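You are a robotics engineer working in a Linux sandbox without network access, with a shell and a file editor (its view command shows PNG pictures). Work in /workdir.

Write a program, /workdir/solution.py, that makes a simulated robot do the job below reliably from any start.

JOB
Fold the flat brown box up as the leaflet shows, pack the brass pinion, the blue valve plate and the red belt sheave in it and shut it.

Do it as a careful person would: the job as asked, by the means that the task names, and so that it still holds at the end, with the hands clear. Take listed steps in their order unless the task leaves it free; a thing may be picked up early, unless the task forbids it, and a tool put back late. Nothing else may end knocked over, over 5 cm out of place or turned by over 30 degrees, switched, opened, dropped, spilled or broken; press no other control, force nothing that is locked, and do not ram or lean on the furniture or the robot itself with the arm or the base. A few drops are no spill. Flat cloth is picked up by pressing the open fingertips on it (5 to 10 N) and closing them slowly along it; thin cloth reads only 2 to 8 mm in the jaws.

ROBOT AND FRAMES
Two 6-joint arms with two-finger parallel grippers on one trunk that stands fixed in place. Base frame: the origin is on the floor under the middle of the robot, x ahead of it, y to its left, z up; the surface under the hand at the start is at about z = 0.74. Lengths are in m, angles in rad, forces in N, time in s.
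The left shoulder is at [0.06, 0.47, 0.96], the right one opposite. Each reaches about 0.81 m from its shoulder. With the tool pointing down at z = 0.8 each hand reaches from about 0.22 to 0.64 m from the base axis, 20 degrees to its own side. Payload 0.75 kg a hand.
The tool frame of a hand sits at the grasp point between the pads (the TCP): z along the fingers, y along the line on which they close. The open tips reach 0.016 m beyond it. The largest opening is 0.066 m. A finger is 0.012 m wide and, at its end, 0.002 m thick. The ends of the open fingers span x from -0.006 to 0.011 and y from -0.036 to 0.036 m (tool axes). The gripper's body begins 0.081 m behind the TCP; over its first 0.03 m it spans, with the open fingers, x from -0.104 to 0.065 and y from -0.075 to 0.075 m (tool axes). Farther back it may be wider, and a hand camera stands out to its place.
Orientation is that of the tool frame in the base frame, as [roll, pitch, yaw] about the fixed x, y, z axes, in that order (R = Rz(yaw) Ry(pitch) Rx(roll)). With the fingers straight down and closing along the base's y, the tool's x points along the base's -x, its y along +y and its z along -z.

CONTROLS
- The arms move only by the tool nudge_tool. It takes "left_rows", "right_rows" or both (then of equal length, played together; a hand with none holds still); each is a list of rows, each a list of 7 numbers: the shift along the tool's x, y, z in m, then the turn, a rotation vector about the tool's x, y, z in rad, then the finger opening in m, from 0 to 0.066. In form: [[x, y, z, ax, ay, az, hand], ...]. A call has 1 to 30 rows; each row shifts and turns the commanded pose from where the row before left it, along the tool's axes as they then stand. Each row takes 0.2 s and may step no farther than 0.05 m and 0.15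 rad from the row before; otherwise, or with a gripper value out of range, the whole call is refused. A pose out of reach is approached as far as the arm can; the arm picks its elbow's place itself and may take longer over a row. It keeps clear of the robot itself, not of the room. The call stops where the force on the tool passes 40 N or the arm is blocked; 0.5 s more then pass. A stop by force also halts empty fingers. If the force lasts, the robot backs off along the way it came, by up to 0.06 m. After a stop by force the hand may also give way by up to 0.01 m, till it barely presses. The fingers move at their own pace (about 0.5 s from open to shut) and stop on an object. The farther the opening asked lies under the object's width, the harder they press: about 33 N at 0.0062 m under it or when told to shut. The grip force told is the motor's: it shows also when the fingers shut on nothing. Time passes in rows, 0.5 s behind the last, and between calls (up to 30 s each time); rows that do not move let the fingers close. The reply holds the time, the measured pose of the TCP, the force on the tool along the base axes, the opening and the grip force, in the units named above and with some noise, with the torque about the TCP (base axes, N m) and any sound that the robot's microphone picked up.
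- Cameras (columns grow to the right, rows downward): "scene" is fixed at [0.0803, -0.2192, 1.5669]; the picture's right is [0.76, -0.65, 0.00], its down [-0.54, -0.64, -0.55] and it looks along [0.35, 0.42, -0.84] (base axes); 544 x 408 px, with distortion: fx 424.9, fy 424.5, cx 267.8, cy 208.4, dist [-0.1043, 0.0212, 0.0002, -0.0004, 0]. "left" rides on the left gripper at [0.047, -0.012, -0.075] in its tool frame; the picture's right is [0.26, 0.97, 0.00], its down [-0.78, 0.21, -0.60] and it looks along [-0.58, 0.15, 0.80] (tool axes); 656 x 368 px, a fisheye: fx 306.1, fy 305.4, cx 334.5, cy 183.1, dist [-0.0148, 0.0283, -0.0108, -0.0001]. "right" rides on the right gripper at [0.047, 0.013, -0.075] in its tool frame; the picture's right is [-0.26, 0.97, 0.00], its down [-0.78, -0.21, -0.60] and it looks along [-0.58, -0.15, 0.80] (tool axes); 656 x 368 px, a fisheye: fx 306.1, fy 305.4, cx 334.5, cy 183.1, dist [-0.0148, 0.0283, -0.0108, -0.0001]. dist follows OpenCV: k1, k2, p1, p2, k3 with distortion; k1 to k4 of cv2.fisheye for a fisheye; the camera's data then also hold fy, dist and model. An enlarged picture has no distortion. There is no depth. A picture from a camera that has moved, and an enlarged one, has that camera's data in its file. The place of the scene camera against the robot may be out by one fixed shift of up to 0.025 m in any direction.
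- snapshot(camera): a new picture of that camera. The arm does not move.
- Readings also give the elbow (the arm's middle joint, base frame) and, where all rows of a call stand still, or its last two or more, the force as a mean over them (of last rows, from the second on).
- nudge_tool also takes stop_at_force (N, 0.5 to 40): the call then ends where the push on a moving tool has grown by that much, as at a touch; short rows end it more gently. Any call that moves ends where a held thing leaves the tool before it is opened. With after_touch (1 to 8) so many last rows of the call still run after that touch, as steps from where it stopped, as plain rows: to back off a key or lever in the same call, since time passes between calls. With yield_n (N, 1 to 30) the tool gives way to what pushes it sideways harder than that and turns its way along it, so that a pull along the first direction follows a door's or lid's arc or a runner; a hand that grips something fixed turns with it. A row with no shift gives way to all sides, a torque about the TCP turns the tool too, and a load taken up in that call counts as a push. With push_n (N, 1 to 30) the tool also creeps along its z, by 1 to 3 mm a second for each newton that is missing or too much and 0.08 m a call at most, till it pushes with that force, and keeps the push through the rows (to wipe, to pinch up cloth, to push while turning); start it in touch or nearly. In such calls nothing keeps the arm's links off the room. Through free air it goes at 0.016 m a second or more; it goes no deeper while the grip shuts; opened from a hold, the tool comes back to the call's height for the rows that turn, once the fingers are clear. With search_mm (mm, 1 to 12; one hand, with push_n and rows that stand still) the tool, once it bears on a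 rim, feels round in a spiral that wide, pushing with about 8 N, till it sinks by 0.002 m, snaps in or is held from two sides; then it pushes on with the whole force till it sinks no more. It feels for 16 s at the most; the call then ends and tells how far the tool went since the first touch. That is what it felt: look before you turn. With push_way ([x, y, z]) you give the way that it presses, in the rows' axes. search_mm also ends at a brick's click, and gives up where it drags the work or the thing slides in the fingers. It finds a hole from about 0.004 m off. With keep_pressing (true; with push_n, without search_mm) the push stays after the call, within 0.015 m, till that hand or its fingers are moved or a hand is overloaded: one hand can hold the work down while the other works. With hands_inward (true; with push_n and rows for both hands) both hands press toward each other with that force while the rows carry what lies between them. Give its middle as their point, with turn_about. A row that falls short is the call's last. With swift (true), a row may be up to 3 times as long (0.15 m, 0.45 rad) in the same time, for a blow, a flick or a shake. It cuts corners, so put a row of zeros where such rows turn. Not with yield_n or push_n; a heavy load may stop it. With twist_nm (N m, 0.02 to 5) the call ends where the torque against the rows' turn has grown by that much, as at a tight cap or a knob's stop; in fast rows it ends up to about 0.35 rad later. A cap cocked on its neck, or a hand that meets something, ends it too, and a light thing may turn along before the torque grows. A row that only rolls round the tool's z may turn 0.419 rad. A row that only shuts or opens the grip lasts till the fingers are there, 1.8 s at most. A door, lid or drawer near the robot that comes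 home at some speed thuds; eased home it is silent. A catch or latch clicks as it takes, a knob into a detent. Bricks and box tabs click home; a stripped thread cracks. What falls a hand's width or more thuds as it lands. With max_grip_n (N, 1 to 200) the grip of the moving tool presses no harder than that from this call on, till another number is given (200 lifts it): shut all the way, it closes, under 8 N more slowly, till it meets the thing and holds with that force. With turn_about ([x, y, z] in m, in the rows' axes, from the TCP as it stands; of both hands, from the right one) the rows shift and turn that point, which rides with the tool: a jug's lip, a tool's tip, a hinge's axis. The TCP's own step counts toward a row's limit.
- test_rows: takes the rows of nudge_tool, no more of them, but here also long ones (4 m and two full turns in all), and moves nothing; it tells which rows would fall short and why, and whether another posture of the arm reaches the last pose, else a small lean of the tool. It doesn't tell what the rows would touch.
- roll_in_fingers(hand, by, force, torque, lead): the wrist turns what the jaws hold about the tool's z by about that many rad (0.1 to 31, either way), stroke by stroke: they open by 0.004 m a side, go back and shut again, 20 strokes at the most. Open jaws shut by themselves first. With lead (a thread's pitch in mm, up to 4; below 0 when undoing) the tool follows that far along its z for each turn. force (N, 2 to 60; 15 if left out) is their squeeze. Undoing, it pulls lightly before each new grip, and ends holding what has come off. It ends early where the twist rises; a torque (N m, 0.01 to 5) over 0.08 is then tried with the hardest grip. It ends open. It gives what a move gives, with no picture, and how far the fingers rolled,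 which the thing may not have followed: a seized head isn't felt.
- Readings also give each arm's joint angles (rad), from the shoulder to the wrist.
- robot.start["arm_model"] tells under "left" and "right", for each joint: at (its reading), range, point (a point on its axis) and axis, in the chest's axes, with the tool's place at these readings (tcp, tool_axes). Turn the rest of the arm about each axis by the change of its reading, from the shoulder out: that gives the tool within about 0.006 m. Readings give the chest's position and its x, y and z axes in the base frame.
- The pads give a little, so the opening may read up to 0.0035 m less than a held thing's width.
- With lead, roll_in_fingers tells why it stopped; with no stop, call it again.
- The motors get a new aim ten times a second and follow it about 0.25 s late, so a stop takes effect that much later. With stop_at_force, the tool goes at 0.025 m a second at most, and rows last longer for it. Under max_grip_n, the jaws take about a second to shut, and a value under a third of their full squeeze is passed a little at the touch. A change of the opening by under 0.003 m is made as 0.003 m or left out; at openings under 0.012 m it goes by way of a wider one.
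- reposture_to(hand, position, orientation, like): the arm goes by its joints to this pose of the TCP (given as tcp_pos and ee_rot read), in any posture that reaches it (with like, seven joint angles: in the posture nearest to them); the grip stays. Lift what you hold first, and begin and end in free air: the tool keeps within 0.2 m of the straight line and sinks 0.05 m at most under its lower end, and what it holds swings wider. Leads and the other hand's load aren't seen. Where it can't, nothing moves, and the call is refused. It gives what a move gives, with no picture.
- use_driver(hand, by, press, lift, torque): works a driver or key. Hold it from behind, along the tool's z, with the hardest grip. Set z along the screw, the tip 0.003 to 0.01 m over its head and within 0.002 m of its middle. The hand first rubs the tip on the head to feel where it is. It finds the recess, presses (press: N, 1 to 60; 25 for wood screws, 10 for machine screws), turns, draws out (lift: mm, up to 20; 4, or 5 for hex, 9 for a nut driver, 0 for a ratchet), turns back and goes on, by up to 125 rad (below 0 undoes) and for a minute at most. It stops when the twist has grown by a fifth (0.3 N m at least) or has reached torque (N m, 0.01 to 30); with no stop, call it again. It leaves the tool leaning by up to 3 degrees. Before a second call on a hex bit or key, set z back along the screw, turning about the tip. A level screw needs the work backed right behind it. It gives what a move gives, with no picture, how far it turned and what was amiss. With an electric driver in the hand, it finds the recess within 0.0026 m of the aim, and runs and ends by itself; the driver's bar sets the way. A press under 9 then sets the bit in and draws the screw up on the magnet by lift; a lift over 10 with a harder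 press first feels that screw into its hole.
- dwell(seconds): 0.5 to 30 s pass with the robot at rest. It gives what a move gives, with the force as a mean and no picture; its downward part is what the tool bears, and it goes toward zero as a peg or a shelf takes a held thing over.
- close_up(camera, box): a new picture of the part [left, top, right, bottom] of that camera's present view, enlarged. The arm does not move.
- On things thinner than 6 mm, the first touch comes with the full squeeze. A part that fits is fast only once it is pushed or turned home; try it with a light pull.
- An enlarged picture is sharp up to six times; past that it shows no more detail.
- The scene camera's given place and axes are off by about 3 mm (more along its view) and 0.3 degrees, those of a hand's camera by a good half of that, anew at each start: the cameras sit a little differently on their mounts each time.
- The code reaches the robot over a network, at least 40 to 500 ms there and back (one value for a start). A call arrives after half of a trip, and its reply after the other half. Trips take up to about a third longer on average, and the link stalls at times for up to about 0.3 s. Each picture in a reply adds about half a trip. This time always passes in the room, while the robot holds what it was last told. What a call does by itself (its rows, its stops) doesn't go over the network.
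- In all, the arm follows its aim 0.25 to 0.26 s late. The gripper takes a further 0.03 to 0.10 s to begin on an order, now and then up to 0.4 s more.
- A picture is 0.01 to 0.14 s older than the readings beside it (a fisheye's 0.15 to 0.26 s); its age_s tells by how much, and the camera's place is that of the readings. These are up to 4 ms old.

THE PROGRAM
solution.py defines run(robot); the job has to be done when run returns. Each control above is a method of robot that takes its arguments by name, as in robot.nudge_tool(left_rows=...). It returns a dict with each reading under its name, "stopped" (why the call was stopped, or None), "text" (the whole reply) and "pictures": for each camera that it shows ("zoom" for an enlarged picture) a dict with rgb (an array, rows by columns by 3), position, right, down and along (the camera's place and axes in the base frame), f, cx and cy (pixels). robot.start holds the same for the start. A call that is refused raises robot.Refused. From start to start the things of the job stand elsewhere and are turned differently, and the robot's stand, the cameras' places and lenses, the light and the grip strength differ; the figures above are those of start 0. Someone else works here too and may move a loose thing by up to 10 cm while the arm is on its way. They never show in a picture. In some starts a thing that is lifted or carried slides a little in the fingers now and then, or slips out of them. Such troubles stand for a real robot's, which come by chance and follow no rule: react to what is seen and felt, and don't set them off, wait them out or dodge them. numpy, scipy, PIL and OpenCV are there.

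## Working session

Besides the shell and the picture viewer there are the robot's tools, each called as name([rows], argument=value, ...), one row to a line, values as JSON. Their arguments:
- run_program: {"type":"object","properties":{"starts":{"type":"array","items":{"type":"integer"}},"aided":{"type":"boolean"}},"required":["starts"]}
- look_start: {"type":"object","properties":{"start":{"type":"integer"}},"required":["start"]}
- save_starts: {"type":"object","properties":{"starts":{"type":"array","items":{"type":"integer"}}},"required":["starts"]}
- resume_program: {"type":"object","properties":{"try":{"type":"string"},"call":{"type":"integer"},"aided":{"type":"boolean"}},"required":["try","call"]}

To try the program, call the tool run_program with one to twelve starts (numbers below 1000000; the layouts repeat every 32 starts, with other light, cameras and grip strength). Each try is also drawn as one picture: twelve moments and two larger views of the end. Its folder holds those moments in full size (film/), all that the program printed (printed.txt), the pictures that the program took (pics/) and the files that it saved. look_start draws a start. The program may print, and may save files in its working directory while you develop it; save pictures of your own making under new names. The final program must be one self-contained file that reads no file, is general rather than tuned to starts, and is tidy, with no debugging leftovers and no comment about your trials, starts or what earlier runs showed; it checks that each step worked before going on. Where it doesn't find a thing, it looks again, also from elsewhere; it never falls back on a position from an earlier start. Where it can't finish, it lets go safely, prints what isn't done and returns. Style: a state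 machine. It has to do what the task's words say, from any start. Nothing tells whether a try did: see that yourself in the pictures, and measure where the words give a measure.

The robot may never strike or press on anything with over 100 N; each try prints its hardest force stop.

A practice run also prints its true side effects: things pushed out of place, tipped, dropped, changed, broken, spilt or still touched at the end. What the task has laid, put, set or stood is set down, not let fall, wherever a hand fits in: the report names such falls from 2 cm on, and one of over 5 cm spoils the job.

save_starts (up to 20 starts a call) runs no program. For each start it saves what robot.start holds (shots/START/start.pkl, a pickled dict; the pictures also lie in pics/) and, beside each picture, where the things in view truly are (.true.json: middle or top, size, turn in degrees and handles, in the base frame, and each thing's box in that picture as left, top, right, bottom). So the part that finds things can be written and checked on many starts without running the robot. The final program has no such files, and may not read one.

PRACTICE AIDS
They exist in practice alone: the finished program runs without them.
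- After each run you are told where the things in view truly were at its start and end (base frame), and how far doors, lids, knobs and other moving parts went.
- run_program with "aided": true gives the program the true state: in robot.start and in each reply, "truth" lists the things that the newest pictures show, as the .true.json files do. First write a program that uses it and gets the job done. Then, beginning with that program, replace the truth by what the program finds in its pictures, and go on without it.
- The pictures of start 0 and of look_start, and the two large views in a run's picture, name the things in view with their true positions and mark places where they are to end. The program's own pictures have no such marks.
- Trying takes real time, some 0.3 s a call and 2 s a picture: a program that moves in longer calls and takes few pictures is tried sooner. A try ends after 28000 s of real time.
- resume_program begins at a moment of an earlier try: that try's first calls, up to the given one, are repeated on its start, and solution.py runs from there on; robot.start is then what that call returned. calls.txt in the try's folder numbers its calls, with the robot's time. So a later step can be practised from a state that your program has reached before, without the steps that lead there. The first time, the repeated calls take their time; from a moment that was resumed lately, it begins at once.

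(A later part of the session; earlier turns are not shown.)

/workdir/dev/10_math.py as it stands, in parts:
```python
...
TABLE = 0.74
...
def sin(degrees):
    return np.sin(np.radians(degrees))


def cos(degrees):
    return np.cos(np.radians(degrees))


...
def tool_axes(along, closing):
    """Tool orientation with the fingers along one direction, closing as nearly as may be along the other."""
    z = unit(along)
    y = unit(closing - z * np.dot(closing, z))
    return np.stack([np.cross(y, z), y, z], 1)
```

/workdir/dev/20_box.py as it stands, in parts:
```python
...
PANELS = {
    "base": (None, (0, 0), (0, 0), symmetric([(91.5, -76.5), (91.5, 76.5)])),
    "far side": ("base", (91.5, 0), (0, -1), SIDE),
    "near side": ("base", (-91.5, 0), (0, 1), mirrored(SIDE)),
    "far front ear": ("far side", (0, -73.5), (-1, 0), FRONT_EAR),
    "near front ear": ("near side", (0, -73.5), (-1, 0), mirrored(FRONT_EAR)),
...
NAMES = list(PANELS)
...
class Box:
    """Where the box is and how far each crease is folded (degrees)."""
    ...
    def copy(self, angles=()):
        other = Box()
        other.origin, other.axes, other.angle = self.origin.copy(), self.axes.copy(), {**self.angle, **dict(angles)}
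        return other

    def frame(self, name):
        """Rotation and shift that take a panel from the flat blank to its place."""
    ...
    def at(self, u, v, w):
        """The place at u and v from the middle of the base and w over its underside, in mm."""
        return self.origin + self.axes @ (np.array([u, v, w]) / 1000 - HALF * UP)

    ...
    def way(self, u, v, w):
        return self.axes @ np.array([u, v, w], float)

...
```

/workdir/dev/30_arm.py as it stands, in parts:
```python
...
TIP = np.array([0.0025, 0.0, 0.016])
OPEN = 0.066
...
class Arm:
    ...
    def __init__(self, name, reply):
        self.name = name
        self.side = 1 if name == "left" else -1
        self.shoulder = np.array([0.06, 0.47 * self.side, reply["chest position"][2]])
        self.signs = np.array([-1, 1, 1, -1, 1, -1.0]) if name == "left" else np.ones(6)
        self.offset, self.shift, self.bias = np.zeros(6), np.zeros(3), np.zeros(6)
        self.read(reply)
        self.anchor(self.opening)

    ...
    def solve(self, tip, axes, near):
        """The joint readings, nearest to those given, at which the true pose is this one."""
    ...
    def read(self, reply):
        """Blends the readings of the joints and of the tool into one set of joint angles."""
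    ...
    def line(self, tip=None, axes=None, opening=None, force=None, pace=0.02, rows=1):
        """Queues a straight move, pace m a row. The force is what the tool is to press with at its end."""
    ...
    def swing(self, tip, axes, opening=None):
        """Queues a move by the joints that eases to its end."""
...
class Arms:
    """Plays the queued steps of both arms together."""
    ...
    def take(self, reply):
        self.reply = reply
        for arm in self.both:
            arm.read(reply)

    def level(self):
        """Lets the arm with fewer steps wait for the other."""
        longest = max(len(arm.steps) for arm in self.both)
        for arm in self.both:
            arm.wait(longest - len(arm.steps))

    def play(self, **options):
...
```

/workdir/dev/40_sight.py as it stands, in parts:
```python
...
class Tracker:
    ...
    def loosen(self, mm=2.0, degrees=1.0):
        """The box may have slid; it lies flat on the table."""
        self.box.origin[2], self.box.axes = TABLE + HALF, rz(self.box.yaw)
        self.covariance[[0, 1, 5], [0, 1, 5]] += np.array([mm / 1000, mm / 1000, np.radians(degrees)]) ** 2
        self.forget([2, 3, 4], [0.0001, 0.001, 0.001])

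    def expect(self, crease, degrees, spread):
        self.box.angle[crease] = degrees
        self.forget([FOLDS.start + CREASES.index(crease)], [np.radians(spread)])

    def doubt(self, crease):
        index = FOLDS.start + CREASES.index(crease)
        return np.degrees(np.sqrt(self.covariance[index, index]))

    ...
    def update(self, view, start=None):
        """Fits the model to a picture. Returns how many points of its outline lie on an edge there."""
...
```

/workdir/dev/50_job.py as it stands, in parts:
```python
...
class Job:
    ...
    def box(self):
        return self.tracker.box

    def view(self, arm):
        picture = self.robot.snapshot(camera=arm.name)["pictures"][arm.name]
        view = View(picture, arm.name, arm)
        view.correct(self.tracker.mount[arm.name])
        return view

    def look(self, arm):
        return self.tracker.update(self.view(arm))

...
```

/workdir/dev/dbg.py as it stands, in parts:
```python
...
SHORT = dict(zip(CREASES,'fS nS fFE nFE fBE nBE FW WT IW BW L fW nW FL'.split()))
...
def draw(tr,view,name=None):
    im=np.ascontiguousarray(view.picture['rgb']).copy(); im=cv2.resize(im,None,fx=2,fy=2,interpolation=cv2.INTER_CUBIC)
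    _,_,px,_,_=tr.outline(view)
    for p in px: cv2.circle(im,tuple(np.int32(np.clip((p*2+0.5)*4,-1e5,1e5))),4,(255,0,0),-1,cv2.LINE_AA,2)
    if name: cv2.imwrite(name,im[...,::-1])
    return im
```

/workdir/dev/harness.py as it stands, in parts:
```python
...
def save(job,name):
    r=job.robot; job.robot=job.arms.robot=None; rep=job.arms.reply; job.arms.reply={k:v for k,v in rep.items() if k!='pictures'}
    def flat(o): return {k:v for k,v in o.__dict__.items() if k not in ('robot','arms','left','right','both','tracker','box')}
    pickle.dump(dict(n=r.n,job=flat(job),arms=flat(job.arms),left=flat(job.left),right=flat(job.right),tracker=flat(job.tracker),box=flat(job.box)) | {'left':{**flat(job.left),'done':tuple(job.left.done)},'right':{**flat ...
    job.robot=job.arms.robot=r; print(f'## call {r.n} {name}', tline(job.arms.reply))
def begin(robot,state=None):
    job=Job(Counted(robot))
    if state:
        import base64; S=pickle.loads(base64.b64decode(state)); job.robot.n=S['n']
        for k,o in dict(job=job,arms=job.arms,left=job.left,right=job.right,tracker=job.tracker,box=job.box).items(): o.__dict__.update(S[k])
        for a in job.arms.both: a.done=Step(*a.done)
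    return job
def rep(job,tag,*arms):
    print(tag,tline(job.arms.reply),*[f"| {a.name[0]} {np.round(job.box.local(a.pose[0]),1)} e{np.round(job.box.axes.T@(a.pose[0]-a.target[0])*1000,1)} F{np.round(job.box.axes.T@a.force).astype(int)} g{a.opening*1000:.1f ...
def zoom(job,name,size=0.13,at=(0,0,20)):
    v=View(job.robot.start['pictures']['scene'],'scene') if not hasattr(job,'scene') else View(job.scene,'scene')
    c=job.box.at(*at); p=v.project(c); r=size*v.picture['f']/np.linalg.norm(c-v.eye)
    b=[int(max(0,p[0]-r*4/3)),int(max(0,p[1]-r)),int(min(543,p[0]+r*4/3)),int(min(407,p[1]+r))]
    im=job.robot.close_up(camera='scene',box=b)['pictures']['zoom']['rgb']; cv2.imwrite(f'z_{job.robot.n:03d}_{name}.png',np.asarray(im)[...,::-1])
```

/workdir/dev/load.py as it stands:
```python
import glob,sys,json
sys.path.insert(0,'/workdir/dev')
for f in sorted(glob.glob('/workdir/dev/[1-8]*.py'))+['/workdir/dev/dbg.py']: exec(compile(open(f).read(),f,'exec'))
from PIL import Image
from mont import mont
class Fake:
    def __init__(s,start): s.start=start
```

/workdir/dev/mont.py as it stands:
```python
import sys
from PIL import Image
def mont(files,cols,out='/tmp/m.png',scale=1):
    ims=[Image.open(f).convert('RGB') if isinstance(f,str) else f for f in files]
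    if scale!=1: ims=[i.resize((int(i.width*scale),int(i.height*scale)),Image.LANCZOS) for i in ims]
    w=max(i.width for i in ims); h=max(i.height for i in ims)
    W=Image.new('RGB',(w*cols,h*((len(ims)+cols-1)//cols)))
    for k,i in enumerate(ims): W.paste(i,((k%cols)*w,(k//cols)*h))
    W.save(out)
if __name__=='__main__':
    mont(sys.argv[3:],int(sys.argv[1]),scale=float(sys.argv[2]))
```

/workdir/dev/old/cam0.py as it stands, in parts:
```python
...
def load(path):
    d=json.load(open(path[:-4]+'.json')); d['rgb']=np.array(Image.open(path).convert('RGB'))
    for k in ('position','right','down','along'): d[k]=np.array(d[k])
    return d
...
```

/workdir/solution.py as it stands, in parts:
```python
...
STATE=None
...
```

View /workdir/start0/pics/000_scene.png

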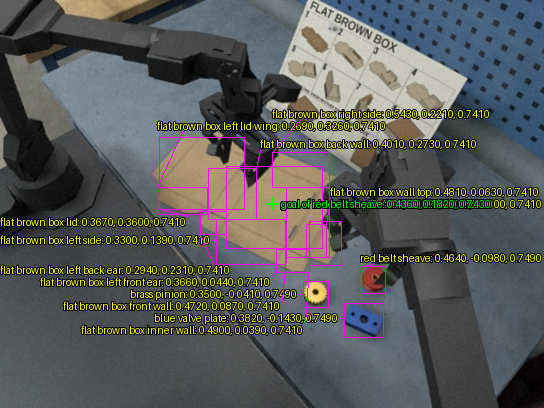

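```bash
cd /workdir; ls shots/7 shots/7/pics; python3 -c "
import json,glob
for f in glob.glob('shots/7/pics/*scene.true.json'):
    for t in json.load(open(f)) if isinstance(json.load(open(f)),list) else json.load(open(f))['things']: print({k:v for k,v in t.items() if k!='box'})
"; cat runs/019_start7/printed.txt | cut -c1-250; cat runs/019_start7/calls.txt | tail -32 | cut -c1-200
```

```text
shots/7:
pics
start.pkl

shots/7/pics:
000_left.json
000_left.png
000_left.true.json
000_right.json
000_right.png
000_right.true.json
000_scene.json
000_scene.png
000_scene.true.json
{'name': 'flat brown box', 'centre': [0.348, 0.102, 0.741], 'size': [0.183, 0.153, 0.003], 'yaw': 3.0, 'tilt': 0, 'foot_top_z': [0.74, 0.743]}
{'name': 'brass pinion', 'centre': [0.541, -0.043, 0.749], 'size': [0.047, 0.047, 0.018], 'yaw': 1.0, 'tilt': 0, 'foot_top_z': [0.74, 0.758]}
{'name': 'flat brown box inside', 'top': [0.348, 0.104, 0.743], 'size': [0.156, 0.116], 'yaw': 3.0}
{'name': 'blue valve plate', 'centre': [0.525, -0.208, 0.749], 'size': [0.066, 0.04, 0.018], 'yaw': -43.0, 'tilt': 0, 'foot_top_z': [0.74, 0.758]}
{'name': 'red belt sheave', 'centre': [0.427, -0.156, 0.749], 'size': [0.05, 0.05, 0.018], 'yaw': -140.0, 'tilt': 0, 'foot_top_z': [0.74, 0.758]}
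{'name': 'flat brown box back wall', 'centre': [0.342, 0.201, 0.741], 'moves': 'turns', 'axis': [1.0, 0.06, 0.0], 'pivot': [0.344, 0.179, 0.741], 'now': -0.0, 'shut_open': [90.0, 0.0]}
{'name': 'flat brown box left side', 'centre': [0.234, 0.096, 0.741], 'moves': 'turns', 'axis': [-0.06, 1.0, 0.0], 'pivot': [0.257, 0.097, 0.741], 'now': 0.0, 'shut_open': [90.0, 0.0]}
{'name': 'flat brown box front wall', 'centre': [0.354, 0.003, 0.741], 'moves': 'turns', 'axis': [-1.0, -0.06, 0.0], 'pivot': [0.352, 0.026, 0.741], 'now': -0.0, 'shut_open': [90.0, 0.0]}
{'name': 'flat brown box inner wall', 'centre': [0.357, -0.048, 0.741], 'handles': [[0.357, -0.062, 0.741]], 'moves': 'turns', 'axis': [-1.0, -0.06, 0.0], 'pivot': [0.355, -0.026, 0.741], 'now': 0.0, 'shut_open': [90.0, 0.0]}
{'name': 'flat brown box right side', 'centre': [0.462, 0.109, 0.741], 'moves': 'turns', 'axis': [0.06, -1.0, 0.0], 'pivot': [0.439, 0.108, 0.741], 'now': 0.0, 'shut_open': [90.0, 0.0]}
{'name': 'flat brown box left back ear', 'centre': [0.229, 0.194, 0.741], 'handles': [[0.237, 0.214, 0.741]], 'moves': 'turns', 'axis': [1.0, 0.06, 0.0], 'pivot': [0.229, 0.169, 0.741], 'now': 0.0, 'shut_open': [90.0, 0.0]}
{'name': 'flat brown box wall top', 'centre': [0.355, -0.023, 0.741], 'moves': 'turns', 'axis': [-1.0, -0.06, 0.0], 'pivot': [0.355, -0.019, 0.741], 'now': -0.0, 'shut_open': [90.0, 0.0]}
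{'name': 'flat brown box right back ear', 'centre': [0.456, 0.207, 0.741], 'handles': [[0.451, 0.226, 0.741]], 'moves': 'turns', 'axis': [1.0, 0.06, 0.0], 'pivot': [0.458, 0.182, 0.741], 'now': 0.0, 'shut_open': [90.0, 0.0]}
{'name': 'flat brown box left front ear', 'centre': [0.24, -0.006, 0.741], 'handles': [[0.25, -0.027, 0.741]], 'moves': 'turns', 'axis': [-1.0, -0.06, 0.0], 'pivot': [0.238, 0.023, 0.741], 'now': -0.0, 'shut_open': [90.0, 0.0]}
{'name': 'flat brown box right front ear', 'centre': [0.468, 0.007, 0.741], 'handles': [[0.465, -0.015, 0.741]], 'moves': 'turns', 'axis': [-1.0, -0.06, 0.0], 'pivot': [0.467, 0.036, 0.741], 'now': -0.0, 'shut_open': [90.0, 0.0]}
{'name': 'flat brown box lid', 'centre': [0.337, 0.295, 0.741], 'moves': 'turns', 'axis': [1.0, 0.06, 0.0], 'pivot': [0.341, 0.224, 0.741], 'now': 0.0, 'shut_open': [90.0, 0.0]}
hover t=28 [0.348, 0.102, 0.741] y3.0 t0  | l [25.3  1.5 22.8] e[ 0.3  1.5 -2.2] F[-5  6  2] g60.0 | r [ 111.6 -117.7   36.9] e[-0.4 -3.2 -4.6] F[-10  -9   2] g66.0 
[ 3.458  4.267  1.887 -6.97  -1.019 15.954] [-2.887  6.178  0.476 -6.361  5.111  3.445] [ 1.  1. -1. -1.  1.  1.]
[ -1.263  -3.976   0.147  12.171  -0.242 -21.037] [-0.998  6.165 -8.562  2.019  5.006 -3.138] [ 1.    -1.    -1.     1.    -1.    -0.723] [  2.887 -23.178  -6.476   6.361  -5.111  -3.445]
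[-1.51   4.428 -2.869 -9.854 -0.899 14.002] [ 0.98  -2.528 10.495  1.654 -9.165 -3.287] [ 1.    -1.     1.    -0.009 -1.     0.846] [  3.885 -29.343   2.087   4.342 -10.117  -0.307]
[-1.627 -2.063 -2.522  7.179  4.119 -5.038] [ 0.88  -2.401  5.413  0.583 -4.221  0.652] [ 0.51   0.264 -1.    -0.836  1.     1.   ] [  2.904 -26.815  -8.409   2.688  -0.953   2.98 ]
down t=32 [0.349, 0.102, 0.741] y3.0 t0  | l [23.8 -1.1  4.8] e[-1.2 -1.1  1.8] F[-5  4  6] g60.0 | r [ 111.7 -114.9   19.6] e[-0.3 -0.4  2.1] F[-1 -2  3] g66.0 
press t=34 [0.349, 0.101, 0.741] y3.0 t0  | l [24.8 -1.7  4.4] e[-0.2 -1.7  1.4] F[-1  1 19] g60.0 | r [ 111.2 -115.5   16.9] e[-0.8 -1.1 -0.6] F[-6 -4  4] g65.5 
touch t=35 [0.349, 0.101, 0.741] y3.0 t0  | l [24.9 -1.6  4.4] e[-0.1 -1.6  1.4] F[-1  1 19] g60.0 | r [ 113.8 -112.2   16.3] e[ 1.8 -7.8 -1.2] F[-12 -13   8] g66.0 
push t=36 [0.349, 0.101, 0.741] y3.0 t0  | l [24.9 -1.5  4.4] e[-0.1 -1.5  1.4] F[-1  3 20] g60.0 | r [ 110.8 -105.6   16.6] e[-1.2 -1.1 -0.9] F[ -5 -11   4] g66.0 
lift 15 t=37 [0.349, 0.101, 0.741] y3.0 t0 fFE=14 | l [25.  -1.4  4.4] e[ 0.  -1.4  1.4] F[-2  3 19] g60.0 | r [ 111.1 -103.6   30.3] e[-0.8 -1.2 -2.6] F[ 3 -5 -3] g66.0 
lift 30 t=39 [0.349, 0.101, 0.741] y3.0 t0 fFE=31 | l [25.  -1.4  4.4] e[ 0.  -1.4  1.4] F[-1  2 19] g60.0 | r [111.2 -97.1  46.8] e[-0.8 -0.6 -0.5] F[-1 -8 -2] g66.0 
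lift 45 t=40 [0.349, 0.101, 0.741] y3.0 t0 fFE=49 | l [25.1 -1.4  4.4] e[ 0.1 -1.4  1.4] F[-1  1 20] g60.0 | r [110.9 -85.2  61.8] e[-1.   1.8  2.2] F[-10 -14   5] g66.0 
lift 60 t=42 [0.349, 0.101, 0.741] y3.0 t0 fFE=62 | l [25.  -1.4  4.4] e[ 0.  -1.4  1.4] F[-2  2 20] g60.0 | r [110.7 -74.4  69.2] e[-1.2  0.3  0.2] F[-10 -13   4] g66.0 
off t=43 [0.349, 0.101, 0.741] y3.0 t0 fFE=29 | l [25.  -1.4  4.4] e[ 0.  -1.4  1.4] F[-1  1 19] g60.0 | r [ 110.1 -109.7   79.9] e[-1.8  1.7 -1.6] F[13 10 -2] g66.0 
## call 30 lifted t=43 [0.349, 0.101, 0.741] y3.0 t0 fFE=29
under t=46 [0.349, 0.101, 0.741] y3.0 t0 fFE=29 | l [25.  -1.4  4.4] e[ 0.  -1.4  1.4] F[ 0  1 20] g60.0 | r [113.5 -88.7  32.4] e[-1.5  0.9  2.4] F[-10  -7   3] g66.0 
push 70 t=49 [0.349, 0.101, 0.741] y3.0 t0 fFE=70 | r [114.8 -65.9  61.7] e[-0.2 -1.9  0.1] F[-11 -10   1] g66.0 
back t=51 [0.349, 0.101, 0.741] y3.0 t0 fFE=33 | r [112.6 -86.   36.2] e[-2.4  3.   3.3] F[2 2 2] g66.0 
push 90 t=54 [0.349, 0.101, 0.741] y3.0 t0 fFE=90 | r [114.7 -51.6  66.4] e[-0.3 -1.9  1.7] F[-13 -11   2] g66.0 
back t=56 [0.349, 0.101, 0.741] y3.0 t0 fFE=44 | r [112.5 -83.3  40.9] e[-2.5  3.1  0.5] F[2 2 2] g66.0 
push 90 t=59 [0.349, 0.101, 0.741] y3.0 t0 fFE=91 | r [114.7 -51.3  65.7] e[-0.3 -1.6  1. ] F[-13 -11   3] g66.0 
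held t=70 [0.349, 0.101, 0.741] y3.0 t0 fFE=91 | r [114.9 -51.2  65.9] e[-0.1 -1.5  1.2] F[-13 -11   1] g66.0 
back t=72 [0.349, 0.101, 0.741] y3.0 t0 fFE=52 | r [112.3 -83.9  40.1] e[-2.7  2.5 -0.3] F[1 2 1] g66.0 
push 120 t=76 [0.349, 0.101, 0.741] y3.0 t0 fFE=119 | r [115.7 -30.1  61.7] e[ 0.7 -1.6  1.9] F[-13 -13   2] g66.0 
back t=78 [0.349, 0.101, 0.741] y3.0 t0 fFE=62 | r [111.7 -69.7  54.8] e[-3.3  2.7 -2.3] F[12 11 -5] g66.0 
later t=89 [0.349, 0.101, 0.741] y3.0 t0 fFE=61 | r [111.2 -70.1  55.4] e[-3.8  2.3 -1.7] F[12 10 -4] g66.0 
## call 42 ear t=89 [0.349, 0.101, 0.741] y3.0 t0 fFE=61
11 16.8 s snapshot
12 20.7 s nudge_tool
13 21.0 s snapshot
14 21.2 s snapshot
15 27.6 s nudge_tool
16 28.6 s nudge_tool
17 29.7 s nudge_tool
18 30.7 s nudge_tool
19 30.7 s snapshot
20 30.9 s snapshot
21 32.4 s nudge_tool
22 33.6 s nudge_tool
23 34.8 s nudge_tool
24 36.0 s nudge_tool
25 37.4 s nudge_tool
26 38.8 s nudge_tool
27 40.1 s nudge_tool
28 41.5 s nudge_tool
29 41.6 s close_up
30 43.4 s nudge_tool
31 45.8 s nudge_tool
32 48.6 s nudge_tool
33 50.6 s nudge_tool
34 54.2 s nudge_tool
35 56.4 s nudge_tool
36 59.4 s nudge_tool
37 69.9 s dwell
38 72.3 s nudge_tool
39 76.3 s nudge_tool
40 78.5 s nudge_tool
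41 78.6 s close_up
42 89.2 s dwell
```

View /workdir/runs/019_start7/z_041_end.png

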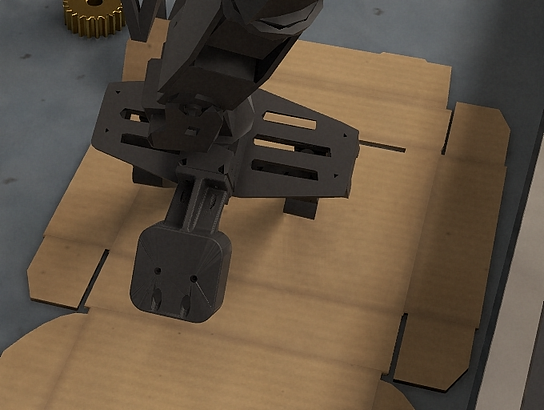

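```bash
cd /workdir; sed -i 's/self.offset, self.shift, self.bias = np.zeros(6), np.zeros(3), np.zeros(6)/self.offset, self.shift, self.bias = np.zeros(6), np.zeros(3), SAG.copy()/; s/^FRICTION = .*/&\nSAG = np.array([0.0, -17.0, -6.0, 0.0, 0.0, 0.0]) \/ 1000/' dev/30_arm.py
dev/mk runs/019_start7/state_30_lifted.pkl <<'E'
def run(robot):
    job=begin(robot,STATE); A=job.arms; L,R=A.both; b=job.box
    def fin(p,ax,g=OPEN): return p+ax[:,1]*g/2
    E=50; ar=tool_axes(b.way(0,cos(E),-sin(E)),b.way(0,1,0))
    def ear(a,d=42): return fin(b.at(115,-73.5-d*cos(a)-1.5*sin(a),1.5+d*sin(a)-1.5*cos(a)),ar)
    R.line(fin(b.at(115,-150,40),ar),ar); R.line(fin(b.at(115,-145,8),ar)); R.line(ear(12),pace=0.01); A.play(); rep(job,'under',L,R)
    last=12
    for top,hold,back in ((90,2,20),(90,5,20),(90,10,20),(90,20,20),(90,30,20),(90,60,25),(130,0,40),(130,10,40),(155,0,50),(175,0,55),(175,10,55)):
        for a in np.arange(last,top+1,9): R.line(ear(a))
        R.line(ear(top)); A.play(); rep(job,f'push {top}',R)
        while hold>0: A.take(job.robot.dwell(seconds=min(hold,30))); hold-=30
        last=back
        for a in np.arange(top,last-1,-12): R.line(ear(a))
        R.line(ear(last)); A.play(); rep(job,'   back',R)
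    zoom(job,'end'); A.take(job.robot.dwell(seconds=30)); rep(job,'later',R)
E
```

```text
(no output)
```

resume_program(try="019_start7", call=30, aided=true)

```text
start 7: the program crashed; ended at 225 s after 25 calls; force stops 0; side effects: sb box is still touched; picture: runs/020_start7/film.png
truly, at the start (base frame, m): flat brown box middle [0.348, 0.102, 0.741], turned 3.0 degrees; brass pinion middle [0.541, -0.043, 0.749], turned 1.0 degrees; flat brown box inside top [0.348, 0.104, 0.743], turned 3.0 degrees; blue valve plate middle [0.525, -0.208, 0.749], turned -43.0 degrees; red belt sheave middle [0.427, -0.156, 0.749], turned -140.0 degrees; flat brown box back wall middle [0.342, 0.201, 0.741], turned to -0.0 degrees (shut 90.0, open 0.0); flat brown box left side middle [0.234, 0.096, 0.741], turned to 0.0 degrees (shut 90.0, open 0.0); flat brown box front wall middle [0.354, 0.003, 0.741], turned to -0.0 degrees (shut 90.0, open 0.0); flat brown box inner wall middle [0.357, -0.048, 0.741], turned to 0.0 degrees (shut 90.0, open 0.0); flat brown box right side middle [0.462, 0.109, 0.741], turned to 0.0 degrees (shut 90.0, open 0.0); flat brown box left back ear middle [0.229, 0.194, 0.741], turned to 0.0 degrees (shut 90.0, open 0.0); flat brown box wall top middle [0.355, -0.023, 0.741], turned to -0.0 degrees (shut 90.0, open 0.0); flat brown box right back ear middle [0.456, 0.207, 0.741], turned to 0.0 degrees (shut 90.0, open 0.0); flat brown box left front ear middle [0.24, -0.006, 0.741], turned to -0.0 degrees (shut 90.0, open 0.0); flat brown box right front ear middle [0.468, 0.007, 0.741], turned to -0.0 degrees (shut 90.0, open 0.0); flat brown box lid middle [0.337, 0.295, 0.741], turned to 0.0 degrees (shut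 90.0, open 0.0)
truly, at the end (base frame, m): flat brown box middle [0.35, 0.101, 0.741], turned 3.0 degrees; brass pinion middle [0.541, -0.043, 0.749], turned 1.0 degrees; flat brown box inside top [0.35, 0.103, 0.743], turned 3.0 degrees; red belt sheave middle [0.427, -0.156, 0.749], turned -140.0 degrees; flat brown box right front ear middle [0.468, 0.027, 0.769], turned to 74.3 degrees (shut 90.0, open 0.0); flat brown box right side middle [0.464, 0.108, 0.742], turned to 0.2 degrees (shut 90.0, open 0.0); flat brown box back wall middle [0.344, 0.2, 0.741], turned to 0.0 degrees (shut 90.0, open 0.0); flat brown box front wall middle [0.356, 0.002, 0.741], turned to -0.0 degrees (shut 90.0, open 0.0); flat brown box right back ear middle [0.457, 0.206, 0.742], turned to 0.0 degrees (shut 90.0, open 0.0); flat brown box wall top middle [0.357, -0.024, 0.741], turned to -0.0 degrees (shut 90.0, open 0.0); flat brown box left side middle [0.236, 0.094, 0.741], turned to 0.0 degrees (shut 90.0, open 0.0); flat brown box inner wall middle [0.359, -0.049, 0.741], turned to 0.0 degrees (shut 90.0, open 0.0); flat brown box left back ear middle [0.23, 0.193, 0.741], turned to 0.0 degrees (shut 90.0, open 0.0); flat brown box left front ear middle [0.242, -0.007, 0.742], turned to -0.0 degrees (shut 90.0, open 0.0); flat brown box lid middle [0.338, 0.294, 0.741], turned to -0.0 degrees (shut 90.0, open 0.0); flat brown box right lid wing middle [0.442, 0.303, 0.741], turned to 0.0 degrees (shut 90.0, open 0.0)
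truly, parts that move: flat brown box back wall turns from 90 (shut) to 0 (open) degrees: -0 at the start, -0 to -0 on the way, 0 at the end; flat brown box left side turns from 90 (shut) to 0 (open) degrees: 0 at the start, 0 to 0 on the way, 0 at the end; flat brown box front wall turns from 90 (shut) to 0 (open) degrees: -0 at the start, -0 to -0 on the way, -0 at the end; flat brown box inner wall turns from 90 (shut) to 0 (open) degrees: 0 at the start, 0 to 0 on the way, 0 at the end; flat brown box right side turns from 90 (shut) to 0 (open) degrees: 0 at the start, 0 to 0.4 on the way, 0.2 at the end; flat brown box left back ear turns from 90 (shut) to 0 (open) degrees: 0 at the start, 0 to 0 on the way, 0 at the end; flat brown box wall top turns from 90 (shut) to 0 (open) degrees: -0 at the start, -0 to -0 on the way, -0 at the end; flat brown box right back ear turns from 90 (shut) to 0 (open) degrees: 0 at the start, 0 to 0 on the way, 0 at the end
01, 0.741] y3.0 t0 fFE=89 | r [115.2 -52.4  66.1] e[ 0.2 -2.6  1.4] F[-13 -11   2] g66.0 
   back t=53 [0.349, 0.101, 0.741] y3.0 t0 fFE=48 | r [113.  -85.8  39.3] e[-2.   2.4  3.6] F[1 2 3] g66.0 
push 90 t=56 [0.349, 0.101, 0.741] y3.0 t0 fFE=91 | r [114.5 -51.2  65.7] e[-0.5 -1.5  1. ] F[-12 -11   1] g66.0 
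   back t=63 [0.349, 0.101, 0.741] y3.0 t0 fFE=52 | r [112.8 -86.1  37.7] e[-2.2  2.1  2. ] F[3 2 3] g66.0 
push 90 t=66 [0.349, 0.101, 0.741] y3.0 t0 fFE=89 | r [114.8 -52.1  65.9] e[-0.2 -2.4  1.2] F[-13 -11   2] g66.0 
   back t=78 [0.349, 0.101, 0.741] y3.0 t0 fFE=52 | r [113.2 -86.6  39. ] e[-1.8  1.6  3.3] F[3 2 2] g66.0 
push 90 t=80 [0.349, 0.101, 0.741] y3.0 t0 fFE=90 | r [114.8 -52.   66.2] e[-0.2 -2.3  1.5] F[-12 -10   2] g66.0 
   back t=103 [0.35, 0.101, 0.741] y3.0 t0 fFE=52 | r [113.8 -85.8  39.5] e[-1.2  2.4  3.8] F[2 1 2] g66.0 
push 90 t=105 [0.35, 0.101, 0.741] y3.0 t0 fFE=90 | r [115.  -52.   65.6] e[-0.  -2.3  0.9] F[-12 -12   2] g66.0 
   back t=138 [0.35, 0.101, 0.741] y3.0 t0 fFE=52 | r [113.  -87.4  37.6] e[-2.   0.8  1.9] F[2 1 2] g66.0 
push 90 t=140 [0.35, 0.101, 0.741] y3.0 t0 fFE=88 | r [114.7 -52.8  65.7] e[-0.3 -3.1  1. ] F[-13 -11   2] g66.0 
   back t=204 [0.35, 0.101, 0.741] y3.0 t0 fFE=52 | r [112.  -85.2  39.4] e[-3.   1.7  0.3] F[3 3 2] g66.0 
push 130 t=207 [0.35, 0.101, 0.741] y3.0 t0 fFE=127 | r [116.2 -25.2  57.4] e[ 1.2 -2.8  1.5] F[-13 -13   2] g66.0 
   back t=209 [0.35, 0.101, 0.741] y3.0 t0 fFE=64 | r [112.4 -80.8  47.2] e[-2.6  0.5 -1.4] F[12 10 -4] g66.0 
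push 130 t=212 [0.35, 0.101, 0.741] y3.0 t0 fFE=127 | r [115.  -25.1  57.8] e[-0.  -2.7  1.9] F[-13 -13   3] g66.0 
   back t=225 [0.35, 0.101, 0.741] y3.0 t0 fFE=74 | r [112.1 -80.3  47. ] e[-2.9  1.1 -1.6] F[11  9 -4] g66.0 
Traceback (most recent call last):
  File "solution.py", line 655, in run
    for a in np.arange(last,top+1,9): R.line(ear(a))
                                      ~~~~~~^^^^^^^^
  File "solution.py", line 291, in line
    q = self.solve(start + (tip - start) * share, was @ rotation(turn * share), self.last.q)
  File "solution.py", line 248, in solve
    raise OutOfReach(f"the {self.name} arm meets a joint limit at {np.round(tip, 3)}")
<run_path>.OutOfReach: the right arm meets a joint limit at [0.465 0.094 0.791]
```

```bash
cd /workdir; grep -n SAG dev/30_arm.py; ls dev/old; cat > dev/geo.py <<'E'
# offline clearance model of the gripper (tool frame, mm, origin at the TCP)
from scipy.spatial import cKDTree
def _box(x0,x1,y0,y1,z0,z1,s=5):
    g=[np.linspace(a,b,max(2,int(abs(b-a)/s)+1)) for a,b in ((x0,x1),(y0,y1),(z0,z1))]
    P=np.stack(np.meshgrid(*g,indexing='ij'),-1).reshape(-1,3)
    m=np.zeros(len(P),bool)
    for k in range(3): m|=(P[:,k]==g[k][0])|(P[:,k]==g[k][-1])
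    return P[m]
def _finger():
    out=[]
    for z in np.r_[np.arange(16,-20,-2.),np.arange(-20,-80,-4.)]:
        d=16-z; hw=min(30,5.5+d*24.5/68); y0=min(d*0.087,6); y1=min(1.5+d*0.424,32)
        for x in np.linspace(2.5-hw,2.5+hw,max(4,int(hw))): out+=[(x,y0,z),(x,y1,z)]
        for y in np.linspace(y0,y1,max(2,int((y1-y0)/3))): out+=[(2.5-hw,y,z),(2.5+hw,y,z)]
    return np.array(out)
FINGER=_finger()
BODY=np.vstack([_box(-32,32,-75,75,-103,-78),_box(38,66,-28,28,-105,-68),_box(-115,-65,-22,22,-125,-80),_box(-70,-30,-12,12,-125,-100),_box(-32,32,-32,32,-200,-103)])
def cloud(tip,axes,opening):
    g=opening*500
    F=[FINGER+(0,g,0),(FINGER+(0,g,0))*(1,-1,1)]
    return [tip+(P/1000-TIP)@axes.T for P in (F[0],F[1],BODY)]
def panel_gap(box,P,names=None):
    out={}
    for name in names or NAMES:
        axes,shift=box.frame(name); q=(P-shift)@axes*1000
        poly=np.array(PANELS[name][3],float); a=poly; b=np.roll(poly,-1,0); e=b-a
        t=np.clip(((q[:,None,:2]-a)*e).sum(2)/(e*e).sum(1),0,1); d=np.linalg.norm(q[:,None,:2]-a-t[...,None]*e,axis=2).min(1)
        c=((a[:,1]>q[:,1:2])!=(b[:,1]>q[:,1:2]))&(q[:,0:1]<e[:,0]*(q[:,1:2]-a[:,1])/(e[:,1]+1e-12)+a[:,0]); d[c.sum(1)%2==1]=0
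        out[name]=np.where(d>0,np.hypot(d,np.maximum(abs(q[:,2])-1.5,0)),abs(q[:,2])-1.5).min()
    return out
def clear(box,tip,axes,opening,lim=12):
    s=[]
    for tag,P in zip(('f+','f-','body'),cloud(tip,axes,opening)):
        g={SHORT.get(k,k):v for k,v in panel_gap(box,P).items()}; g['table']=(P[:,2].min()-TABLE)*1000
        s+=[f'{tag}:{k}={v:.0f}' for k,v in g.items() if v<lim]
    return ' '.join(s)
def apart(a,b):
    return cKDTree(np.vstack(cloud(*a))).query(np.vstack(cloud(*b)))[0].min()*1000
E
echo "exec(open('/workdir/dev/geo.py').read())" >> dev/load.py
cat > /tmp/t.py <<'E'
exec(open('/workdir/dev/load.py').read())
import pickle
A=Arms(Fake(pickle.load(open('/workdir/shots/7/start.pkl','rb')))); L,R=A.both
b=Box(0.348,0.102,np.radians(3))
ah=tool_axes(b.way(0,cos(55),-sin(55)),b.way(1,0,0)); print(b.axes.T@ah)
h=b.at(-10,-45,3); print(R.solve(h,ah,R.q))
for sgn in (1,-1):
  al=tool_axes(b.way(-sin(12),0,-cos(12)),b.way(sgn,0,0)); print(b.axes.T@al[:,0])
  for a,d in ((0,46),(30,46),(60,40),(90,38),(130,38),(160,38)):
    p=b.at(91.5+d*cos(a)+1.5*sin(a),55,1.5+d*sin(a)-1.5*cos(a))-sgn*al[:,1]*0.033
    print(a,L.solve(p,al,L.q),apart((p,al,OPEN),(h,ah,0.06)).round(),clear(b.copy({'far side':a}),p,al,OPEN))
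E
python3 /tmp/t.py
```

```text
12:SAG = np.array([0.0, -17.0, -6.0, 0.0, 0.0, 0.0]) / 1000
29:        self.offset, self.shift, self.bias = np.zeros(6), np.zeros(3), SAG.copy()
box0.py
cam0.py
fit0.py
kin0.py
lib0.py
[[ 0.     1.    -0.   ]
 [ 0.819  0.     0.574]
 [ 0.574 -0.    -0.819]]
[0.95  0.85  1.426 0.822 0.51  1.809]
[-0.  1.  0.]
0 [-0.616  0.888  1.188 -0.137  1.234  0.959] 41.0 f+:fS=1 f+:fBE=12 f+:table=-0 f-:base=11
30 [-0.622  0.831  1.214 -0.137  1.264  0.949] 44.0 f+:fS=1
60 [-0.645  0.76   1.307 -0.142  1.239  0.93 ] 38.0 f+:fS=-1 f+:fBE=11
90 [-0.671  0.707  1.395 -0.148  1.201  0.912] 37.0 f+:fS=-0 f+:fBE=11
130 [-0.705  0.668  1.501 -0.159  1.131  0.893] 16.0 f+:fS=-0 f+:fBE=12
160 [-0.722  0.675  1.551 -0.166  1.072  0.887] 5.0 f+:fS=-0
[ 0. -1.  0.]
0 [-0.608  0.877  1.209 -0.136  1.225 -2.174] 70.0 f+:base=11 f-:fS=1 f-:fBE=12 f-:table=-0
30 [-0.614  0.821  1.235 -0.136  1.255 -2.184] 74.0 f-:fS=1
60 [-0.638  0.75   1.326 -0.141  1.231 -2.203] 66.0 f-:fS=-1 f-:fBE=11
90 [-0.663  0.697  1.415 -0.147  1.193 -2.221] 53.0 f-:fS=-0 f-:fBE=11
130 [-0.697  0.658  1.52  -0.158  1.123 -2.241] 38.0 f-:fS=-0 f-:fBE=12
160 [-0.715  0.666  1.569 -0.166  1.064 -2.246] 33.0 f-:fS=-0
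```

```bash
cd /workdir; cat >> dev/harness.py <<'E'
def fin(p,ax,g=OPEN,s=1): return p+s*ax[:,1]*g/2
E
dev/mk runs/015_start7/state_14_cal.pkl <<'E'
def run(robot):
    job=begin(robot,STATE); A=job.arms; L,R=A.both; b=job.box
    for a in A.both: a.bias=SAG.copy()
    ah=tool_axes(b.way(0,cos(55),-sin(55)),b.way(1,0,0))
    al=tool_axes(b.way(-sin(12),0,-cos(12)),b.way(-1,0,0))
    R.swing(b.at(-10,-45,30),ah,0.06); L.swing(fin(b.at(146,55,30),al),al,OPEN); A.play()
    print(job.look(L),job.look(R)); rep(job,'hover',L,R)
    R.line(b.at(-10,-45,5),pace=0.008); L.line(fin(b.at(146,55,0),al),pace=0.008)
    R.line(force=[0,0,-24],rows=3); L.line(force=[0,0,-4],rows=2); A.play(); rep(job,'press',L,R)
    L.line(fin(b.at(136.5,55,0),al),pace=0.004); A.level()
    L.line(force=b.way(-13,0,-2),rows=3); R.line(force=b.way(6,0,-24),rows=3); A.play(); rep(job,'push',L,R)
    save(job,'push')
    for a0 in (0,16,32):
        for a in (a0+4,a0+8,a0+12,a0+16):
            n=min(4.5,0.25*a)
            L.line(fin(b.at(91.5+45*cos(a)+1.5*sin(a),55,1.5+45*sin(a)-1.5*cos(a)),al),force=b.way(-13*cos(a)-n*sin(a),0,n*cos(a)-13*sin(a)))
        A.play(); rep(job,f'lift {a}',L,R)
    L.line(force=[0,0,0],rows=2); R.line(force=[0,0,-24],rows=2); L.line(fin(b.at(150,55,35),al),pace=0.01); A.play(); rep(job,'off',L,R)
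    save(job,'side')
E
```

```text
(no output)
```

resume_program(try="015_start7", call=14, aided=true)

```text
start 7: the program ran to its end; ended at 39 s after 10 calls; force stops 0; side effects: sb box is still touched; picture: runs/021_start7/film.png
truly, at the start (base frame, m): flat brown box middle [0.348, 0.102, 0.741], turned 3.0 degrees; brass pinion middle [0.541, -0.043, 0.749], turned 1.0 degrees; flat brown box inside top [0.348, 0.104, 0.743], turned 3.0 degrees; blue valve plate middle [0.525, -0.208, 0.749], turned -43.0 degrees; red belt sheave middle [0.427, -0.156, 0.749], turned -140.0 degrees; flat brown box back wall middle [0.342, 0.201, 0.741], turned to -0.0 degrees (shut 90.0, open 0.0); flat brown box left side middle [0.234, 0.096, 0.741], turned to 0.0 degrees (shut 90.0, open 0.0); flat brown box front wall middle [0.354, 0.003, 0.741], turned to -0.0 degrees (shut 90.0, open 0.0); flat brown box inner wall middle [0.357, -0.048, 0.741], turned to 0.0 degrees (shut 90.0, open 0.0); flat brown box right side middle [0.462, 0.109, 0.741], turned to 0.0 degrees (shut 90.0, open 0.0); flat brown box left back ear middle [0.229, 0.194, 0.741], turned to 0.0 degrees (shut 90.0, open 0.0); flat brown box wall top middle [0.355, -0.023, 0.741], turned to -0.0 degrees (shut 90.0, open 0.0); flat brown box right back ear middle [0.456, 0.207, 0.741], turned to 0.0 degrees (shut 90.0, open 0.0); flat brown box left front ear middle [0.24, -0.006, 0.741], turned to -0.0 degrees (shut 90.0, open 0.0); flat brown box right front ear middle [0.468, 0.007, 0.741], turned to -0.0 degrees (shut 90.0, open 0.0); flat brown box lid middle [0.337, 0.295, 0.741], turned to 0.0 degrees (shut 90.0, open 0.0)
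truly, at the end (base frame, m): flat brown box middle [0.344, 0.106, 0.741], turned 6.0 degrees; brass pinion middle [0.541, -0.043, 0.749], turned 1.0 degrees; flat brown box inside top [0.344, 0.107, 0.743], turned 6.0 degrees; red belt sheave middle [0.427, -0.156, 0.749], turned -140.0 degrees; flat brown box front wall middle [0.354, 0.007, 0.742], turned to 0.0 degrees (shut 90.0, open 0.0); flat brown box right back ear middle [0.446, 0.215, 0.746], turned to 0.0 degrees (shut 90.0, open 0.0); flat brown box wall top middle [0.356, -0.019, 0.742], turned to -0.0 degrees (shut 90.0, open 0.0); flat brown box right side middle [0.457, 0.117, 0.746], turned to 12.4 degrees (shut 90.0, open 0.0); flat brown box inner wall middle [0.359, -0.044, 0.742], turned to -0.0 degrees (shut 90.0, open 0.0); flat brown box left front ear middle [0.241, -0.007, 0.742], turned to 0.0 degrees (shut 90.0, open 0.0); flat brown box left side middle [0.23, 0.094, 0.742], turned to 0.0 degrees (shut 90.0, open 0.0); flat brown box right front ear middle [0.467, 0.016, 0.746], turned to 0.0 degrees (shut 90.0, open 0.0); flat brown box back wall middle [0.334, 0.204, 0.741], turned to 0.0 degrees (shut 90.0, open 0.0); flat brown box right lid wing middle [0.427, 0.311, 0.742], turned to 0.0 degrees (shut 90.0, open 0.0); flat brown box left back ear middle [0.22, 0.192, 0.742], turned to 0.0 degrees (shut 90.0, open 0.0); flat brown box lid middle [0.324, 0.298, 0.741], turned to -0.0 degrees (shut 90.0, open 0.0)
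truly, parts that move: flat brown box back wall turns from 90 (shut) to 0 (open) degrees: -0 at the start, -0 to -0 on the way, 0 at the end; flat brown box left side turns from 90 (shut) to 0 (open) degrees: 0 at the start, 0 to 0 on the way, 0 at the end; flat brown box front wall turns from 90 (shut) to 0 (open) degrees: -0 at the start, -0 to -0 on the way, 0 at the end; flat brown box inner wall turns from 90 (shut) to 0 (open) degrees: 0 at the start, 0 to 0 on the way, -0 at the end; flat brown box right side turns from 90 (shut) to 0 (open) degrees: 0 at the start, 0 to 35.2 on the way, 12.4 at the end; flat brown box left back ear turns from 90 (shut) to 0 (open) degrees: 0 at the start, 0 to 0 on the way, 0 at the end; flat brown box wall top turns from 90 (shut) to 0 (open) degrees: -0 at the start, -0 to -0 on the way, -0 at the end; flat brown box right back ear turns from 90 (shut) to 0 (open) degrees: 0 at the start, 0 to 0 on the way, 0 at the end
105 57
hover t=29 [0.348, 0.102, 0.741] y3.0 t0  | l [112.6  57.4  33.3] e[-1.   2.6 -3.5] F[-9  8  1] g66.0 | r [ -9.5 -46.7  27.9] e[ 0.3 -1.8 -2.4] F[-4 -4  3] g60.0 
press t=32 [0.348, 0.104, 0.741] y3.0 t0  | l [112.9  56.4   6.2] e[-0.8  1.5 -0.7] F[-6  4 11] g65.6 | r [ -9.8 -46.4   4.5] e[ 0.2 -1.4 -0.5] F[ 0 -1 23] g60.0 
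push t=33 [0.348, 0.104, 0.741] y3.0 t0  | l [102.6  56.6   6.6] e[-1.6  1.6 -0.3] F[16 -1  0] g66.0 | r [-10.2 -45.9   4.5] e[-0.2 -0.9 -0.5] F[-9 -5 27] g60.0 
## call 20 push t=33 [0.348, 0.104, 0.741] y3.0 t0 
lift 16 t=35 [0.346, 0.105, 0.741] y5.0 t0 fS=9 | l [99.4 60.  14.1] e[-3.5  5.  -5.3] F[22 -2 -5] g66.1 | r [-10.9 -45.7   4.5] e[-0.9 -0.7 -0.5] F[-7 -3 27] g60.5 
lift 32 t=36 [0.344, 0.105, 0.741] y6.0 t0 fS=20 | l [94.8 63.2 22.5] e[-3.4  8.2 -8.4] F[20 -1 -4] g66.0 | r [-11.3 -45.4   4.5] e[-1.3 -0.4 -0.5] F[-8 -3 27] g60.8 
lift 48 t=38 [0.344, 0.106, 0.741] y6.0 t0 fS=35 | l [89.  63.6 33.1] e[-1.4  8.6 -7.7] F[18 -2 -1] g66.0 | r [-11.3 -45.5   4.5] e[-1.3 -0.5 -0.5] F[-8 -3 27] g60.9 
off t=39 [0.344, 0.106, 0.741] y6.0 t0 fS=12 | l [115.8  57.6  38.1] e[-1.9  2.6 -3.7] F[-10   7   2] g66.0 | r [-11.3 -45.6   4.3] e[-1.3 -0.6 -0.7] F[-3 -5 27] g60.9 
## call 24 side t=39 [0.344, 0.106, 0.741] y6.0 t0 fS=12
```

```bash
cd /workdir; cat >> dev/harness.py <<'E'
def est(job):
    b=job.box; return f"est {np.round(b.origin[:2],4)} y{np.degrees(b.yaw):.1f} "+' '.join(f"{SHORT[c]}={a:.0f}({job.tracker.doubt(c):.0f})" for c,a in b.angle.items() if abs(a)>=0.5)
def peek(job,*arms):
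    for a in arms:
        v=job.view(a); n=job.tracker.update(v); draw(job.tracker,v,f'd_{job.robot.n:03d}_{a.name}.png'); print('look',a.name,n,est(job))
E
dev/mk runs/021_start7/state_24_side.pkl <<'E'
def run(robot):
    job=begin(robot,STATE); A=job.arms; L,R=A.both; b=job.box
    job.tracker.loosen(4,3); job.tracker.expect('far side',15,8); peek(job,L,R)
    ah=tool_axes(b.way(0,cos(55),-sin(55)),b.way(1,0,0))
    al=tool_axes(b.way(-sin(12),0,-cos(12)),b.way(-1,0,0))
    R.line(force=[0,0,0],rows=2); R.line(b.at(-10,-45,15)); R.line(b.at(-35,-5,15),ah); R.line(b.at(-35,-5,5),pace=0.005); R.line(force=[0,0,-24],rows=3)
    L.line(fin(b.at(146,30,20),al),al); L.line(fin(b.at(146,30,2),al),pace=0.008); A.play(); rep(job,'ready',L,R)
    def P(a,d): return fin(b.at(91.5+d*cos(a)+1.5*sin(a),30,1.5+d*sin(a)-1.5*cos(a)),al)
    def F(a,n): return b.way(-n*sin(a),0,n*cos(a))
    def edge(a,up): return fin(b.at(91.5+45*cos(a)+1.5*sin(a)+up*0.3,30,1.5+45*sin(a)-1.5*cos(a)-up),al)
    L.line(edge(12,8),pace=0.005); L.line(force=b.way(-5,0,0)); R.line(force=b.way(3,0,-24))
    for a in range(18,61,6): L.line(edge(a,8),force=F(a,0.09*a)+b.way(-4*cos(a),0,-4*sin(a)))
    A.play(); rep(job,'60',L,R)
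    last=60
    for top,hold in ((90,0),(120,0),(135,0),(150,0),(165,0)):
        for a in np.arange(last+5,top+1,5): L.line(P(a,38),force=F(a,0.1*a))
        A.play(); rep(job,f'{top}',L,R); last=top
    zoom(job,'over'); A.take(job.robot.dwell(seconds=6)); rep(job,'held',L)
    for a in np.arange(last-10,59,-10): L.line(P(a,38),force=F(a,max(0,0.17*(a-85))))
    A.play(); rep(job,'back',L,R); save(job,'over')
E
```

```text
(no output)
```

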